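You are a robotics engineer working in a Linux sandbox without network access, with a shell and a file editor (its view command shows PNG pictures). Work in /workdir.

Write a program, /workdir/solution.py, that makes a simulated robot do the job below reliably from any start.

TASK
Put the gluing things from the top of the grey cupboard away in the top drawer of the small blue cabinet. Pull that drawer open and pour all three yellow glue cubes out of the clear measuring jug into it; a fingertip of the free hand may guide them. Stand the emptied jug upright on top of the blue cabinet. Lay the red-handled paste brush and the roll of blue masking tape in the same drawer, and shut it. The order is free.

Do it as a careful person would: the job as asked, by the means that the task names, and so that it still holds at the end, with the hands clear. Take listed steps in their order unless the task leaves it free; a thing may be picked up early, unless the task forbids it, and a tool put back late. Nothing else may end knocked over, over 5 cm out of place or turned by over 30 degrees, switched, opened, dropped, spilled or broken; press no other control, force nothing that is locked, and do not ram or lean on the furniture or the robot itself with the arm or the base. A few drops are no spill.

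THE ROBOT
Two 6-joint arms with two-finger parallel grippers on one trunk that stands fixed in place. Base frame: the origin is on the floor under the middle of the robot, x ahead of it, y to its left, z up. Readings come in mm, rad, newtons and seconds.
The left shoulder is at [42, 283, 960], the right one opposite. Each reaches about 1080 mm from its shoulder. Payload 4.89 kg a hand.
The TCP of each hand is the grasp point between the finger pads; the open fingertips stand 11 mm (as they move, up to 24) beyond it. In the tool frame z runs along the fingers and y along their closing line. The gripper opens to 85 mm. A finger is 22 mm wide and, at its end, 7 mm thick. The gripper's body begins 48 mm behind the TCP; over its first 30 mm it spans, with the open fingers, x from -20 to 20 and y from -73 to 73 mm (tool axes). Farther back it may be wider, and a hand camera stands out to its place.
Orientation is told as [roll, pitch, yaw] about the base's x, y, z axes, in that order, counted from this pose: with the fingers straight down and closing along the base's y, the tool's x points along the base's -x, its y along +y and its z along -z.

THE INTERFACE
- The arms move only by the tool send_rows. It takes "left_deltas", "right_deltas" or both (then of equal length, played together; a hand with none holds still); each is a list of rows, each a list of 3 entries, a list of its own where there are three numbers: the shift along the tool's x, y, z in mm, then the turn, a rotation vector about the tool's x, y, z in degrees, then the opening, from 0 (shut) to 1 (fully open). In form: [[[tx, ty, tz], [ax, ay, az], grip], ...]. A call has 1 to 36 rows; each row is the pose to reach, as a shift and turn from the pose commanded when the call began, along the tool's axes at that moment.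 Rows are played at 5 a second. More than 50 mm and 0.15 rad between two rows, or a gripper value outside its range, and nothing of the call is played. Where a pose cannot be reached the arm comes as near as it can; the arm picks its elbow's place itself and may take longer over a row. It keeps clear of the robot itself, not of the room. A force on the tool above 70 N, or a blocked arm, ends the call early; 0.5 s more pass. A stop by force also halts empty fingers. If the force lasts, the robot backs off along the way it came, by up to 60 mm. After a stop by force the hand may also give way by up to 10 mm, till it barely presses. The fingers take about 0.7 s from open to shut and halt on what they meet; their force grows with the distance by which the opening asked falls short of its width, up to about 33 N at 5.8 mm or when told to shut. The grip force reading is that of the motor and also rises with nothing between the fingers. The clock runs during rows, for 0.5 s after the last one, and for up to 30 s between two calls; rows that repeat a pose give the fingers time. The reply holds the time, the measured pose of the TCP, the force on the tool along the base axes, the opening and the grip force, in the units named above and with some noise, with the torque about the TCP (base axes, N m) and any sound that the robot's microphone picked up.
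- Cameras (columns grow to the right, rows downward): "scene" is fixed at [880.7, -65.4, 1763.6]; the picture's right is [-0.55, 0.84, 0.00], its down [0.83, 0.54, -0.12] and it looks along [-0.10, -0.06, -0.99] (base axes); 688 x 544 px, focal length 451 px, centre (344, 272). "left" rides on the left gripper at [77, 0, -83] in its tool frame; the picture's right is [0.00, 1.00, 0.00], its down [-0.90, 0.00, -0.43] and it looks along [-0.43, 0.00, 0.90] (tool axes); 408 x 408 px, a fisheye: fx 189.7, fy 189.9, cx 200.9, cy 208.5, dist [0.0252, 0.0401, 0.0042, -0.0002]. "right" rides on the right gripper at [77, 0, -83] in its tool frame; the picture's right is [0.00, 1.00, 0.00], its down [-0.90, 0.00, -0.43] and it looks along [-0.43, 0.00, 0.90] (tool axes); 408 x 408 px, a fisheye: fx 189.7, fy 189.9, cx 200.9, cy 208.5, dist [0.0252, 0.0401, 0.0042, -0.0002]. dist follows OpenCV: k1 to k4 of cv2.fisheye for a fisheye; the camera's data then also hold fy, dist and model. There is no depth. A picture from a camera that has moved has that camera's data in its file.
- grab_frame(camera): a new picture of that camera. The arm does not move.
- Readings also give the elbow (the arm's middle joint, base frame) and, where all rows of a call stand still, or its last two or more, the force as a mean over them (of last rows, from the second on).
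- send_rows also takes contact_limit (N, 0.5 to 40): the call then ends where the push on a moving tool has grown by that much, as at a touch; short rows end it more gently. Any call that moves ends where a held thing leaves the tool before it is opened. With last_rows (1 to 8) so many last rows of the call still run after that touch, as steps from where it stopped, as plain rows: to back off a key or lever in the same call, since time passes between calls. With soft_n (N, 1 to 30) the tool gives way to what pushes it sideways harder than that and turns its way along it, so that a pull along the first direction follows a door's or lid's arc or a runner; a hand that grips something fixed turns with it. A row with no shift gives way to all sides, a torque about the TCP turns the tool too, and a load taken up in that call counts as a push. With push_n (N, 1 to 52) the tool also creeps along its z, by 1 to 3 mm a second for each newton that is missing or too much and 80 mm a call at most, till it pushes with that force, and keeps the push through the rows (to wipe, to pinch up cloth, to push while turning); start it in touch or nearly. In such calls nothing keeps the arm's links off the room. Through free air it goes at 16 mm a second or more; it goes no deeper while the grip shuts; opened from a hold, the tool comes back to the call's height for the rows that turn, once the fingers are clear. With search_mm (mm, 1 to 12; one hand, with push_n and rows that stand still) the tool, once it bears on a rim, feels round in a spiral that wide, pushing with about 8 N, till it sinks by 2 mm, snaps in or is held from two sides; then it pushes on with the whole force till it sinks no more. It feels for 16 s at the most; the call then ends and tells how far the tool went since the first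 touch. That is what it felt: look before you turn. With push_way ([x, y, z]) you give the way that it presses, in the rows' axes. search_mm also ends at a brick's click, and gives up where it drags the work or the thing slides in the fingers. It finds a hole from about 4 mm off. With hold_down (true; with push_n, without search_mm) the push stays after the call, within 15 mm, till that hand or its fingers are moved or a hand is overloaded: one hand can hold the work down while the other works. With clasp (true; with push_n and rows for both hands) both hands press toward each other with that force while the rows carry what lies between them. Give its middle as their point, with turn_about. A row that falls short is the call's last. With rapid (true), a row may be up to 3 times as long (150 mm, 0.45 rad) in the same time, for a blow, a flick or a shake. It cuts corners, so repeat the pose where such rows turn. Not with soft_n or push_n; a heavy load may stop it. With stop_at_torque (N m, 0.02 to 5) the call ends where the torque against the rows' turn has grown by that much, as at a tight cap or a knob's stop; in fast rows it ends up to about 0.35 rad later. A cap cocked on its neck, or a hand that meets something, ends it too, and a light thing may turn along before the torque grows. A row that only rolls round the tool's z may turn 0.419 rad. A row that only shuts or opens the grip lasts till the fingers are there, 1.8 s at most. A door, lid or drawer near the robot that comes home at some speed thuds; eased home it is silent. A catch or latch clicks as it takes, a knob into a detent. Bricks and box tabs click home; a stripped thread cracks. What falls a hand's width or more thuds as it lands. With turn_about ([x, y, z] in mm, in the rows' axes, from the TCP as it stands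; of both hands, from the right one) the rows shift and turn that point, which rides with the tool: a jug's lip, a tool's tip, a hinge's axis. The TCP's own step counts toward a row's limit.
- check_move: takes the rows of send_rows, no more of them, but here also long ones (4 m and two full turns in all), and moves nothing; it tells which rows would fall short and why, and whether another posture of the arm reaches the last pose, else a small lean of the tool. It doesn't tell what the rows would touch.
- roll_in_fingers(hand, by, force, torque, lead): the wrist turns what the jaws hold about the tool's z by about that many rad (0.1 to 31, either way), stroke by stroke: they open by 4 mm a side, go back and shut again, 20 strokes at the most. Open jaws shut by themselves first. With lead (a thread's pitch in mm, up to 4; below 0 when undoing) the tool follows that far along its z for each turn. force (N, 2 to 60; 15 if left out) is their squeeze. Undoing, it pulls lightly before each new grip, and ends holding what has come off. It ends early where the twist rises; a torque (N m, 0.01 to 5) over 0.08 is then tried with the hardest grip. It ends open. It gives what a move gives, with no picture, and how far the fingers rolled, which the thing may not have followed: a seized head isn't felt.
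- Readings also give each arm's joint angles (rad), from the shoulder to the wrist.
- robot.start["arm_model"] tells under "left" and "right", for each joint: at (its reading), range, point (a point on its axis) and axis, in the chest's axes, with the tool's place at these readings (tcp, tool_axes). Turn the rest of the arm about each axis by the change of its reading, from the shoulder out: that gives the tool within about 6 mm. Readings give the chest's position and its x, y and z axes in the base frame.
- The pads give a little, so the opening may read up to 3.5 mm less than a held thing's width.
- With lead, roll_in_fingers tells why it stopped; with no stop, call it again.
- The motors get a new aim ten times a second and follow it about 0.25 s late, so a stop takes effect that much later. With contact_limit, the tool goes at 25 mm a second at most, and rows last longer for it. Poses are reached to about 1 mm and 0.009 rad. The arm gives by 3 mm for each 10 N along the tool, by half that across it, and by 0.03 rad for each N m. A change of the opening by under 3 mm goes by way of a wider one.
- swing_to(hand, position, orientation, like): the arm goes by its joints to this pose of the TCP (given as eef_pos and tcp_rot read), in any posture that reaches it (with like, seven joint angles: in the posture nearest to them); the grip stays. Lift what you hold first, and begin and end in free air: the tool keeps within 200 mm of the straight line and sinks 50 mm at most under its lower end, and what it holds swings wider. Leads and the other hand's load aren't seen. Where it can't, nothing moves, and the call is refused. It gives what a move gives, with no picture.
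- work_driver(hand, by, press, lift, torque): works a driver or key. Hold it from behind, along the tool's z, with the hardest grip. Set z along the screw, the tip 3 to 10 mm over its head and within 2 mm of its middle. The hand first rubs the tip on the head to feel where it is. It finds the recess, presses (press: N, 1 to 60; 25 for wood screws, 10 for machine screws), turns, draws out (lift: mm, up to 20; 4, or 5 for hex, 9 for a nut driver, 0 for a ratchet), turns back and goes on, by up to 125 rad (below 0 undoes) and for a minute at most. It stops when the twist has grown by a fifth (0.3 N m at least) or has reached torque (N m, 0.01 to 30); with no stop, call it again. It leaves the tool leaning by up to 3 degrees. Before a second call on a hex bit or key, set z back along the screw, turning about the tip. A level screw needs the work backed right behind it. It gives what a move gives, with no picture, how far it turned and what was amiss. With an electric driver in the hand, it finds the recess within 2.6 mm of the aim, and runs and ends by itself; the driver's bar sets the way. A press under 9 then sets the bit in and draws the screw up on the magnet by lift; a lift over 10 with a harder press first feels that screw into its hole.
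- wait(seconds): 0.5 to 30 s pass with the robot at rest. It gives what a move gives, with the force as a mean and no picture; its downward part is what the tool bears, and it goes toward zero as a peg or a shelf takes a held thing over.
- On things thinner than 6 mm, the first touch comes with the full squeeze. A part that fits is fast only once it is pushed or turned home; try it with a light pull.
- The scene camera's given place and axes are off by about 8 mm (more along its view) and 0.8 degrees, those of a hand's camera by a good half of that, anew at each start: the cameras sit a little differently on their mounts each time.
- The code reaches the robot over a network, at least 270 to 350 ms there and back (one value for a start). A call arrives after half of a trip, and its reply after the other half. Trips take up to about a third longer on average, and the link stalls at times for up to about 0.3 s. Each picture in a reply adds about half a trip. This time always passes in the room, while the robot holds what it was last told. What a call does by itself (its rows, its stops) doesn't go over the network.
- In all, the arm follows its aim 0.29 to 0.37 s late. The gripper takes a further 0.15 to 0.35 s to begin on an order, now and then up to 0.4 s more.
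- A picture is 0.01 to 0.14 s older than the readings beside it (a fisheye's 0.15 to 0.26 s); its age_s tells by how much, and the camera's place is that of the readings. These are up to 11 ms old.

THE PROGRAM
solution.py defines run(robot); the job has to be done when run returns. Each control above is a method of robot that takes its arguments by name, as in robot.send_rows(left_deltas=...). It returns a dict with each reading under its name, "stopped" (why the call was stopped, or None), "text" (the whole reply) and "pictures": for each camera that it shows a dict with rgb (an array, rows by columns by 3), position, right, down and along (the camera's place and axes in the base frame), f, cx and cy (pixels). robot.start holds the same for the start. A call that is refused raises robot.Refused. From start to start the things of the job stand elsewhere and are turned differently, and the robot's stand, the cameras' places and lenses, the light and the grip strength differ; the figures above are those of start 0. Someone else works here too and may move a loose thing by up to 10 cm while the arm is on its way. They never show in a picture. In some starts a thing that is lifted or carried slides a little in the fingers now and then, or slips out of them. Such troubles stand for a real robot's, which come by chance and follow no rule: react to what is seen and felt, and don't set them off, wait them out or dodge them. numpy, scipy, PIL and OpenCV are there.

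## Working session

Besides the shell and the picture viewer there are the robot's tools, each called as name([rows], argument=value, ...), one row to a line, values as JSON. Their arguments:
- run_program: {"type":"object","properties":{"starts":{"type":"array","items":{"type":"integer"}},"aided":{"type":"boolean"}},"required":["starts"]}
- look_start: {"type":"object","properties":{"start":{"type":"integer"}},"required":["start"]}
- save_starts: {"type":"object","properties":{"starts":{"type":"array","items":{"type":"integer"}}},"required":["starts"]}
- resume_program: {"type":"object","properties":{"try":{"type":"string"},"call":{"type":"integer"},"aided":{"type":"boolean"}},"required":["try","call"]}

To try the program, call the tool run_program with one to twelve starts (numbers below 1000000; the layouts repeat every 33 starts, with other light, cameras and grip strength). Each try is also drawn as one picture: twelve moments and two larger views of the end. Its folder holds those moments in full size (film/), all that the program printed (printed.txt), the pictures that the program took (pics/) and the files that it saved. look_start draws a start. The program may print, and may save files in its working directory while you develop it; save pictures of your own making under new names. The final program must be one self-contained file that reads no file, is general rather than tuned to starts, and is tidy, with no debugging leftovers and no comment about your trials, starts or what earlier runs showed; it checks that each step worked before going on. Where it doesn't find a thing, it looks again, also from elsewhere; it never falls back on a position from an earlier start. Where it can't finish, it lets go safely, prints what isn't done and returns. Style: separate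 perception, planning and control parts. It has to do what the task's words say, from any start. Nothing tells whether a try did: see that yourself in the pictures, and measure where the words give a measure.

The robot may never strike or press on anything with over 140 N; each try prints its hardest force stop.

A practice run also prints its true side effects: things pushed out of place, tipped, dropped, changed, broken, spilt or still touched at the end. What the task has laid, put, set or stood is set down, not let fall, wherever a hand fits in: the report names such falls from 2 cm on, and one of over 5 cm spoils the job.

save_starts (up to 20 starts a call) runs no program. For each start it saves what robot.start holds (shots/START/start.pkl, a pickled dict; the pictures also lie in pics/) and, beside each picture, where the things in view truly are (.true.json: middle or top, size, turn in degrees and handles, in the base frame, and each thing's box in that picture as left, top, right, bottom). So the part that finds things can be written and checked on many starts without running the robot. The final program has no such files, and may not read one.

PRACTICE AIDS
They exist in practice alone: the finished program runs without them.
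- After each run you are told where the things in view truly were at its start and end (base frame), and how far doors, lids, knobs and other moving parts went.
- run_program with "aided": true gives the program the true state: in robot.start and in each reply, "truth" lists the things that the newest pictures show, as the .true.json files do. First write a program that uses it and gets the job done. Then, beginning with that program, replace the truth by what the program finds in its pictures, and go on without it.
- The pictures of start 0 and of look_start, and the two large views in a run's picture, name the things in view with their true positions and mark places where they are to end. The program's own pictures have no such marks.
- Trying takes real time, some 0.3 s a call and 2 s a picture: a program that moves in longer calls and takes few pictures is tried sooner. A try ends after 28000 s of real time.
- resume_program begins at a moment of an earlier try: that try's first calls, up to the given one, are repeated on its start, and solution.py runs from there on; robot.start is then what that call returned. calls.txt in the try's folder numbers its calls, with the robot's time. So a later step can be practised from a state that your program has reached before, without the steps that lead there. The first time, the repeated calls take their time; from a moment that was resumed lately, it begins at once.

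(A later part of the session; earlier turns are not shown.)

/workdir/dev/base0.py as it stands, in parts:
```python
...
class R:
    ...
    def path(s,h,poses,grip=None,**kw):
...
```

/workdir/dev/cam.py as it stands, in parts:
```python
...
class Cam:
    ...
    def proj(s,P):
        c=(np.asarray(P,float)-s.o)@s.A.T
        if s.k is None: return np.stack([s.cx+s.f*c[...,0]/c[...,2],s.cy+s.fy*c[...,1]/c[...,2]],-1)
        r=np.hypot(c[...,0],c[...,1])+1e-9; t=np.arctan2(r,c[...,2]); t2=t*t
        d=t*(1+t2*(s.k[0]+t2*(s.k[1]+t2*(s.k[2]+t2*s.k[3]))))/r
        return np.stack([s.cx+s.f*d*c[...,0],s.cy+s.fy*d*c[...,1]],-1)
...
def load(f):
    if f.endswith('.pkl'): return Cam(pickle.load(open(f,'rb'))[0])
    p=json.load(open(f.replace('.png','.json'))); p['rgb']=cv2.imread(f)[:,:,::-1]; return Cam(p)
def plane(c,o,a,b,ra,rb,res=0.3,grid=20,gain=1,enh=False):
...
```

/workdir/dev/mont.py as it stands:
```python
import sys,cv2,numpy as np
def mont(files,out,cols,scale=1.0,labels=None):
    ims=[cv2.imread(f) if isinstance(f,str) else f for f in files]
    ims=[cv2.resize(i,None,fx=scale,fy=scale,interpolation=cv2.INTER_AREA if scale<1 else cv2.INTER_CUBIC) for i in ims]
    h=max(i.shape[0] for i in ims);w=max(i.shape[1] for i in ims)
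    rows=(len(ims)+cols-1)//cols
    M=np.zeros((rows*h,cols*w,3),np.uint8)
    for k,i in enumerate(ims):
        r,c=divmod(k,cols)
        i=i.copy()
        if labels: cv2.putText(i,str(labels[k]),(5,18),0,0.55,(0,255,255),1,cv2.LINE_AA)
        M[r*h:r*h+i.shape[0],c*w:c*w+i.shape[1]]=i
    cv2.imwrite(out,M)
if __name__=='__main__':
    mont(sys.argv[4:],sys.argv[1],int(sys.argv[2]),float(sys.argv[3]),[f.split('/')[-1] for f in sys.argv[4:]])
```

```bash
cd /workdir; d=runs/006_start0; cat $d/printed.txt | cut -c1-190; python3 dev/mont.py dev/m.png 4 1.1 $d/a.png $d/a0.png $d/a1.png $d/a3.png $d/p100.png $d/p145.png $d/c0.png $d/c1.png
```

```text
left t 52.6 at [450.4 602.1 999.1] err [ 0.4  2.1 -0.9] 0.1 F [0.0, 0.5, 0.0] T [-0.03, 0.02, -0.05] w 85.0 0.1 q [-0.75 -0.14  0.    2.07  1.94  1.57 -0.75] []
swing 57.5 None [ 0.1   0.35  1.95  0.64 -1.67  0.01] [0.101, 0.351, 0.0, 1.95, 0.641, -1.672, 0.009] [-0.2  0.1 -0.3]
right t 60.2 at [ 715.2 -245.6  917.3] err [ 0.7 -0.6  1. ] 0.1 F [0.0, -0.4, 1.0] T [0.0, 0.02, 0.02] w 27.8 0.0 q [ 0.1   0.46  0.    1.99  0.79 -1.67  0.01] []
right t 62.4 at [ 795.  -243.7  908.6] err [ 0.8  1.3 -0.8] 0.1 F [0.2, -0.7, 0.2] T [-0.01, -0.02, -0.01] w 27.8 0.0 q [ 0.09  0.61  0.    1.76  0.7  -1.66  0.01] []
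right t 66.0 at [ 843.4 -245.6  905.6] err [-0.6 -0.6  0.6] 0.4 F [0.0, -0.5, -1.2] T [0.0, 0.01, 0.03] w 27.8 0.0 q [ 0.08  0.69  0.    1.61  0.65 -1.65  0.01] []
right t 68.2 at [ 843.2 -245.6  905.8] err [-0.2  0.   0.2] 0.7 F [0.6, 0.1, 1.3] T [0.32, -0.01, 0.01] w 10.0 32.5 q [ 0.07  0.69  0.    1.61  0.65 -1.64  0.02] []
right t 70.6 at [ 843.2 -244.8  944.3] err [-0.8  0.2 -0.7] 0.5 F [-0.2, 0.5, -2.1] T [-0.26, 0.03, 0.0] w 10.0 32.9 q [ 0.08  0.63  0.    1.59  0.56 -1.64 -0.  ] []
[-0.3, 0.3, -2.4]
    [([854.0, -165.0, 908.0], 2), ([842.0, -133.0, 850.0], 2), ([842.0, -173.0, 852.0], 2), ([878.0, -153.0, 851.0], 2)]
right t 75.3 at [ 641.4 -196.4  947.1] err [1.4 3.6 2.1] 0.2 F [0.6, -0.3, -3.1] T [-0.2, 0.03, -0.01] w 10.0 32.8 q [ 0.25  0.32  0.    2.1   0.76 -1.82  0.02] []
right t 78.1 at [649.1  78.  856.9] err [-0.2 -2.  -3.1] 0.4 F [0.3, 0.5, -2.6] T [-0.2, -0.14, 0.03] w 10.0 33.2 q [ 0.49  0.71  0.    1.75  0.81 -1.45 -0.02] []
right t 80.8 at [637.   97.8 823. ] err [0.  0.2 1.1] 0.7 F [0.0, -0.4, -1.9] T [-0.08, -0.03, -0.01] w 10.0 32.5 q [ 0.56  0.79  0.    1.73  0.88 -1.58 -0.78] []
right t 85.0 at [599.  150.3 793.8] err [-0.2 -1.3 -0.1] 0.5 F [-0.2, -0.1, -2.3] T [0.1, 0.08, 0.01] w 10.0 32.5 q [ 0.69  0.89  0.    1.68  0.99 -1.74 -1.31] []
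75 []
    [([616.0, 145.0, 707.0], 77), ([634.0, 102.0, 657.0], 81), ([637.0, 98.0, 689.0], 81), ([663.0, 120.0, 670.0], 84)]
right t 88.4 at [571.3 191.5 770.3] err [-0.   0.1 -1. ] 0.5 F [0.0, -0.2, -3.2] T [0.14, 0.06, 0.0] w 10.0 32.6 q [ 0.78  0.96  0.    1.61  1.   -1.83 -1.6 ] []
92 []
    [([601.0, 166.0, 691.0], 93), ([625.0, 113.0, 656.0], 98), ([623.0, 116.0, 688.0], 98), ([652.0, 133.0, 669.0], 100)]
right t 91.1 at [558.1 211.9 759.4] err [0.6 0.7 0. ] 0.2 F [-0.6, 0.8, -1.9] T [0.13, 0.15, -0.03] w 10.0 32.5 q [ 0.83  1.01  0.    1.57  1.03 -1.87 -1.75] []
100 []
    [([595.0, 178.0, 686.0], 101), ([622.0, 122.0, 659.0], 106), ([617.0, 128.0, 690.0], 106), ([647.0, 143.0, 672.0], 108)]
right t 93.9 at [547.4 226.4 753.7] err [0.4 0.2 1.3] 0.1 F [-0.2, 0.4, -2.9] T [0.17, 0.09, -0.01] w 10.0 32.6 q [ 0.86  1.03  0.    1.54  1.02 -1.9  -1.86] []
106 []
    [([588.0, 187.0, 686.0], 107), ([616.0, 128.0, 665.0], 112), ([609.0, 138.0, 695.0], 112), ([641.0, 151.0, 678.0], 114)]
right t 96.3 at [536.4 240.4 741.7] err [-0.2 -0.7 -0.9] 0.1 F [0.0, -0.3, -2.3] T [0.11, 0.21, -0.04] w 10.0 32.2 q [ 0.88  1.07  0.    1.51  1.04 -1.93 -1.97] []
112 []
    [([581.0, 195.0, 681.0], 114), ([550.0, 224.0, 594.0], 135), ([503.0, 280.0, 537.0], 101), ([507.0, 241.0, 541.0], 63)]
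right t 98.5 at [525.9 256.1 734. ] err [-0.4  0.4  0.1] 0.3 F [-0.2, -0.4, -0.7] T [0.08, 0.12, 0.0] w 10.0 32.0 q [ 0.92  1.1   0.    1.47  1.04 -1.95 -2.07] []
118 []
    [([574.0, 206.0, 680.0], 120), ([591.0, 302.0, 531.0], 90), ([505.0, 289.0, 531.0], 90), ([470.0, 259.0, 527.0], 0)]
right t 101.7 at [513.6 273.7 721.7] err [ 0.5 -0.9  0.7] 0.3 F [0.4, 0.6, -1.5] T [0.06, 0.11, 0.0] w 10.0 32.4 q [ 0.94  1.14  0.    1.43  1.04 -1.97 -2.22] []
126 []
    [([566.0, 218.0, 677.0], 128), ([591.0, 302.0, 531.0], 90), ([505.0, 289.0, 531.0], 90), ([470.0, 259.0, 527.0], 0)]
right t 104.3 at [499.1 294.7 707.6] err [ 0.   0.1 -0.9] 0.1 F [-0.1, 0.1, -1.9] T [0.1, 0.1, -0.02] w 10.0 33.4 q [ 0.98  1.19  0.    1.36  1.05 -2.   -2.38] []
135 []
    [([555.0, 234.0, 676.0], 137), ([591.0, 302.0, 531.0], 90), ([505.0, 289.0, 531.0], 90), ([470.0, 259.0, 527.0], 0)]
right t 107.0 at [484.8 314.5 690.5] err [-0.3 -0.   0.2] 0.4 F [-0.2, 0.3, -1.7] T [0.12, 0.12, -0.01] w 10.0 32.3 q [ 1.01  1.24  0.    1.3   1.05 -2.03 -2.57] []
145 []
    [([542.0, 250.0, 674.0], 147), ([591.0, 302.0, 531.0], 90), ([505.0, 289.0, 531.0], 90), ([470.0, 259.0, 527.0], 0)]
right t 110.3 at [538.9 237.1 812.9] err [-1.1  1.  -0.5] 0.1 F [0.8, -0.5, -1.4] T [0.06, 0.11, -0.04] w 10.0 32.3 q [ 0.88  0.93  0.    1.55  0.94 -1.92 -1.93] []
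right t 112.7 at [600.9 150.8 852.9] err [ 1.7 -0.8 -1. ] 0.2 F [0.2, 1.1, -1.5] T [0.02, 0.04, 0.01] w 10.0 32.5 q [ 0.69  0.78  0.    1.68  0.87 -1.74 -1.31] []
right t 114.9 at [640.6  91.4 858.2] err [-0.7 -0.1 -0.4] 0.1 F [0.1, 0.5, -1.8] T [-0.05, -0.05, 0.0] w 10.0 33.0 q [ 0.55  0.72  0.    1.74  0.82 -1.56 -0.7 ] []
right t 117.4 at [649.6  80.5 790.7] err [0.3 0.5 0.7] 0.2 F [0.7, -0.5, -2.2] T [-0.13, -0.04, 0.01] w 10.0 32.6 q [ 0.49  0.84  0.    1.74  0.92 -1.45 -0.01] []
STOP stopped in row 4 (right hand): the force on the tool passed its limit at 70 N (the readings are from after the stop); the commanded pose is now the measured one
right t 118.9 at [705.   86.6 786.1] err [-108.1   -0.7   11.1] 9.5 F [-1.4, 7.9, 1.3] T [-0.42, 0.06, -0.47] w 10.0 32.9 q [ 0.5   0.92  0.    1.57  0.83 -1.55 -0.  ] []
STOP stopped in row 2 (right hand): the force on the tool changed by as much as was asked; the commanded pose now lies on the row's line, as far along as the tool got
right t 120.8 at [695.9  83.2 786.3] err [-117.2   -4.1   76.3] 1.4 F [-1.3, 1.4, -3.0] T [-0.07, -0.08, -0.13] w 10.0 32.4 q [ 0.49  0.91  0.    1.61  0.87 -1.52  0.  ] []
    [([666.0, 159.0, 751.0], 2), ([591.0, 302.0, 531.0], 90), ([505.0, 289.0, 531.0], 90), ([470.0, 259.0, 527.0], 0)]
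right t 123.0 at [695.7  83.7 786.7] err [-0.2  0.5  0.4] 0.3 F [-0.8, 2.2, -2.1] T [-0.05, -0.03, -0.09] w 28.6 0.4 q [ 0.49  0.91  0.    1.61  0.86 -1.52 -0.  ] []
    [([681.0, 129.0, 713.0], 35), ([591.0, 302.0, 531.0], 90), ([505.0, 289.0, 531.0], 90), ([470.0, 259.0, 527.0], 0)]
right t 125.3 at [584.3  41.1 798.4] err [ 0.9 -1.7  1.2] 0.1 F [0.4, -0.7, -1.6] T [-0.07, -0.02, -0.04] w 28.6 1.3 q [ 0.52  0.74  0.    1.97  1.06 -1.56  0.  ] []
```

View /workdir/dev/m.png

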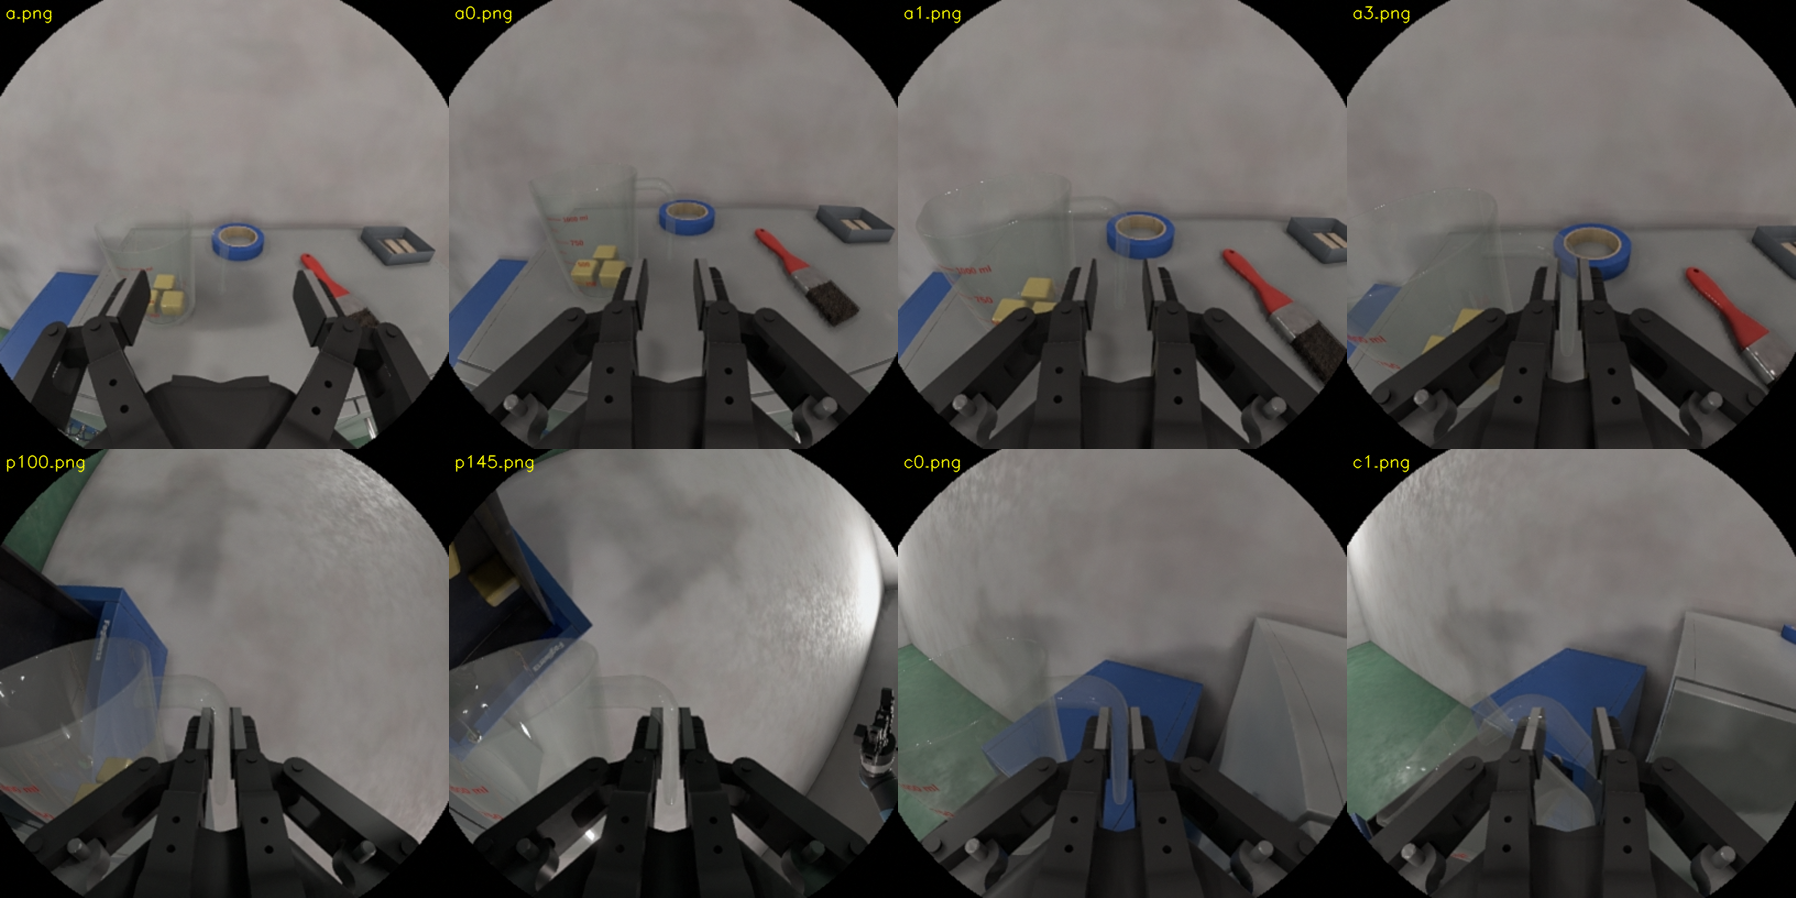

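```bash
cd /workdir; cat > dev/stat.py <<'E'
import sys; sys.path.insert(0,'dev')
from cam import *; from mont import mont
import glob
S=sorted(int(p.split('/')[1]) for p in glob.glob('shots/*'))
crops=[];labs=[]
for i in S:
    d=pickle.load(open(f'shots/{i}/start.pkl','rb'))
    T=json.load(open(f'shots/{i}/pics/000_scene.true.json'))['things']
    s=Cam(d['pictures']['scene']); o=f'{i:4d} '
    def col(c,P):
        u,v=c.proj(P).round().astype(int)
        return np.median(c.rgb[v-1:v+2,u-1:u+2].reshape(-1,3),0).astype(int) if 1<u<c.rgb.shape[1]-2 and 1<v<c.rgb.shape[0]-2 else None
    for t in T:
        if t['name']=='drawer cabinet top': o+=f"cab{col(s,t['top'])} "
    cubes=[t for t in T if 'cube' in t['name']]
    for h in('left','right'):
        c=Cam(d['pictures'][h]); g=c.rgb.astype(float).mean(2)
        row=g[388:396].mean(0); row2=g[250:254].mean(0)
        o+=f"| {h[0]} mean {c.rgb[60:240,100:300].mean((0,1)).round()} "
        if i<12: crops.append(c.rgb[225:345,40:365,::-1]); labs.append(f'{i}{h[0]}')
    if i<14: print(o)
mont(crops,'dev/m.png',4,1.4,labs)
E
mv dev/stat.py dev/st.py; python3 dev/st.py
```

```text
   0 cab[ 47  68 107] | l mean [72. 86. 85.] | r mean [86. 99. 91.] 
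   1 cab[46 63 95] | l mean [ 85. 100.  95.] | r mean [90. 93. 82.] 
   2 cab[ 50  72 118] | l mean [ 79.  99. 100.] | r mean [ 83. 101.  99.] 
   3 cab[ 44  67 111] | l mean [62. 83. 87.] | r mean [83. 96. 86.] 
   4 cab[ 49  70 113] | l mean [65. 81. 80.] | r mean [80. 90. 84.] 
   5 cab[ 44  61 101] | l mean [72. 87. 89.] | r mean [102. 106. 100.] 
   6 cab[42 60 94] | l mean [63. 82. 79.] | r mean [ 90. 104.  97.] 
   7 cab[ 43  65 108] | l mean [74. 92. 91.] | r mean [104. 115. 107.] 
   8 cab[38 58 94] | l mean [61. 75. 70.] | r mean [78. 90. 82.] 
   9 cab[ 39  62 104] | l mean [73. 93. 85.] | r mean [ 96. 100. 100.] 
  10 cab[ 45  65 106] | l mean [69. 91. 89.] | r mean [ 99. 113. 110.] 
  11 cab[ 56  81 128] | l mean [76. 96. 92.] | r mean [ 89. 105.  96.] 
  12 cab[ 49  67 105] | l mean [72. 86. 89.] | r mean [78. 87. 80.] 
  13 cab[ 57  85 138] | l mean [82. 98. 90.] | r mean [107. 126. 119.] 
```

View /workdir/dev/m.png

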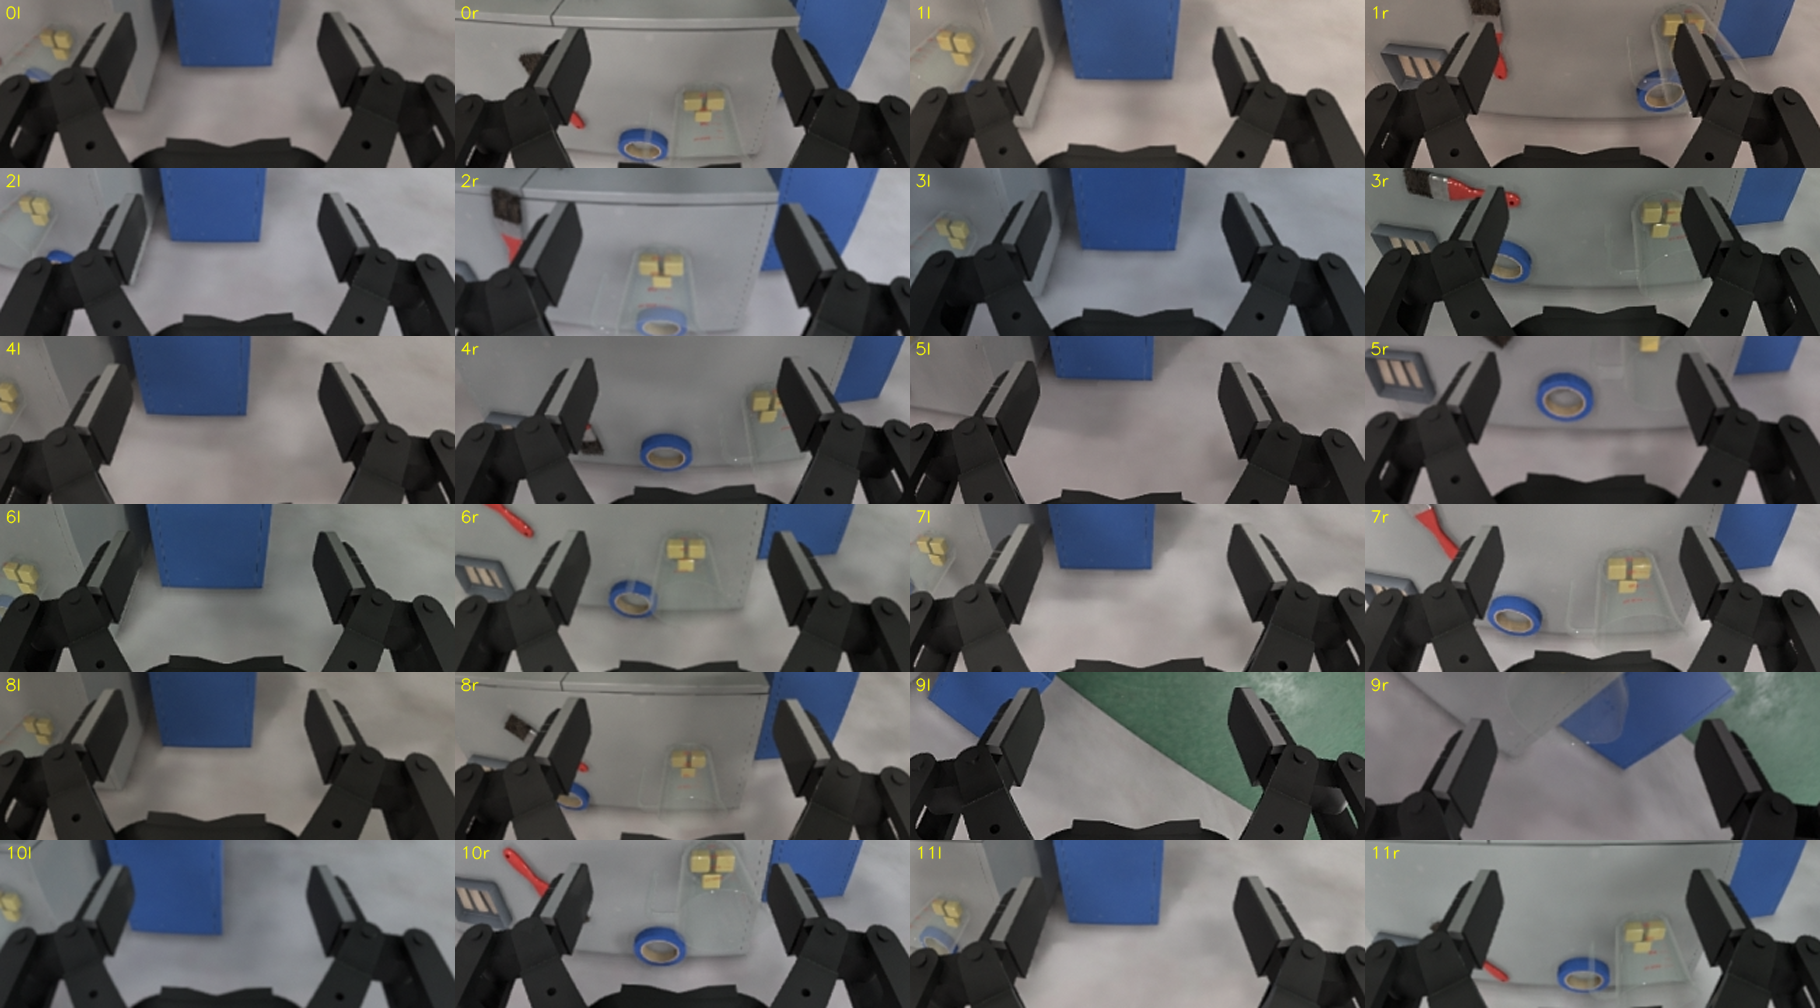

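```bash
cd /workdir; python3 -c "
import sys; sys.path.insert(0,'dev')
from cam import *; from mont import mont
import math
ims=[]
for f,i in (('shots/29/pics/000_scene.png',29),('runs/003_start0/b0.pkl',0)):
    T={t['name']:t for t in json.load(open(f'shots/{i}/pics/000_scene.true.json'))['things']}
    b=T['paste brush']; a=math.radians(b['yaw'])
    ims.append(plane(load(f),b['centre'],[math.cos(a),math.sin(a),0],[math.sin(a),-math.cos(a),0],[-140,140],[-60,60],0.33,10,1.3))
for f,i in (('shots/29/pics/000_scene.png',29),('runs/003_start0/b1.pkl',0)):
    T={t['name']:t for t in json.load(open(f'shots/{i}/pics/000_scene.true.json'))['things']}
    c=T['masking tape']['centre']; c[2]=825
    ims.append(plane(load(f),c,[1,0,0],[0,-1,0],[-140,140],[-60,60],0.33,10,1.3))
mont(ims,'dev/m.png',2)
"
```

```text
(no output)
```

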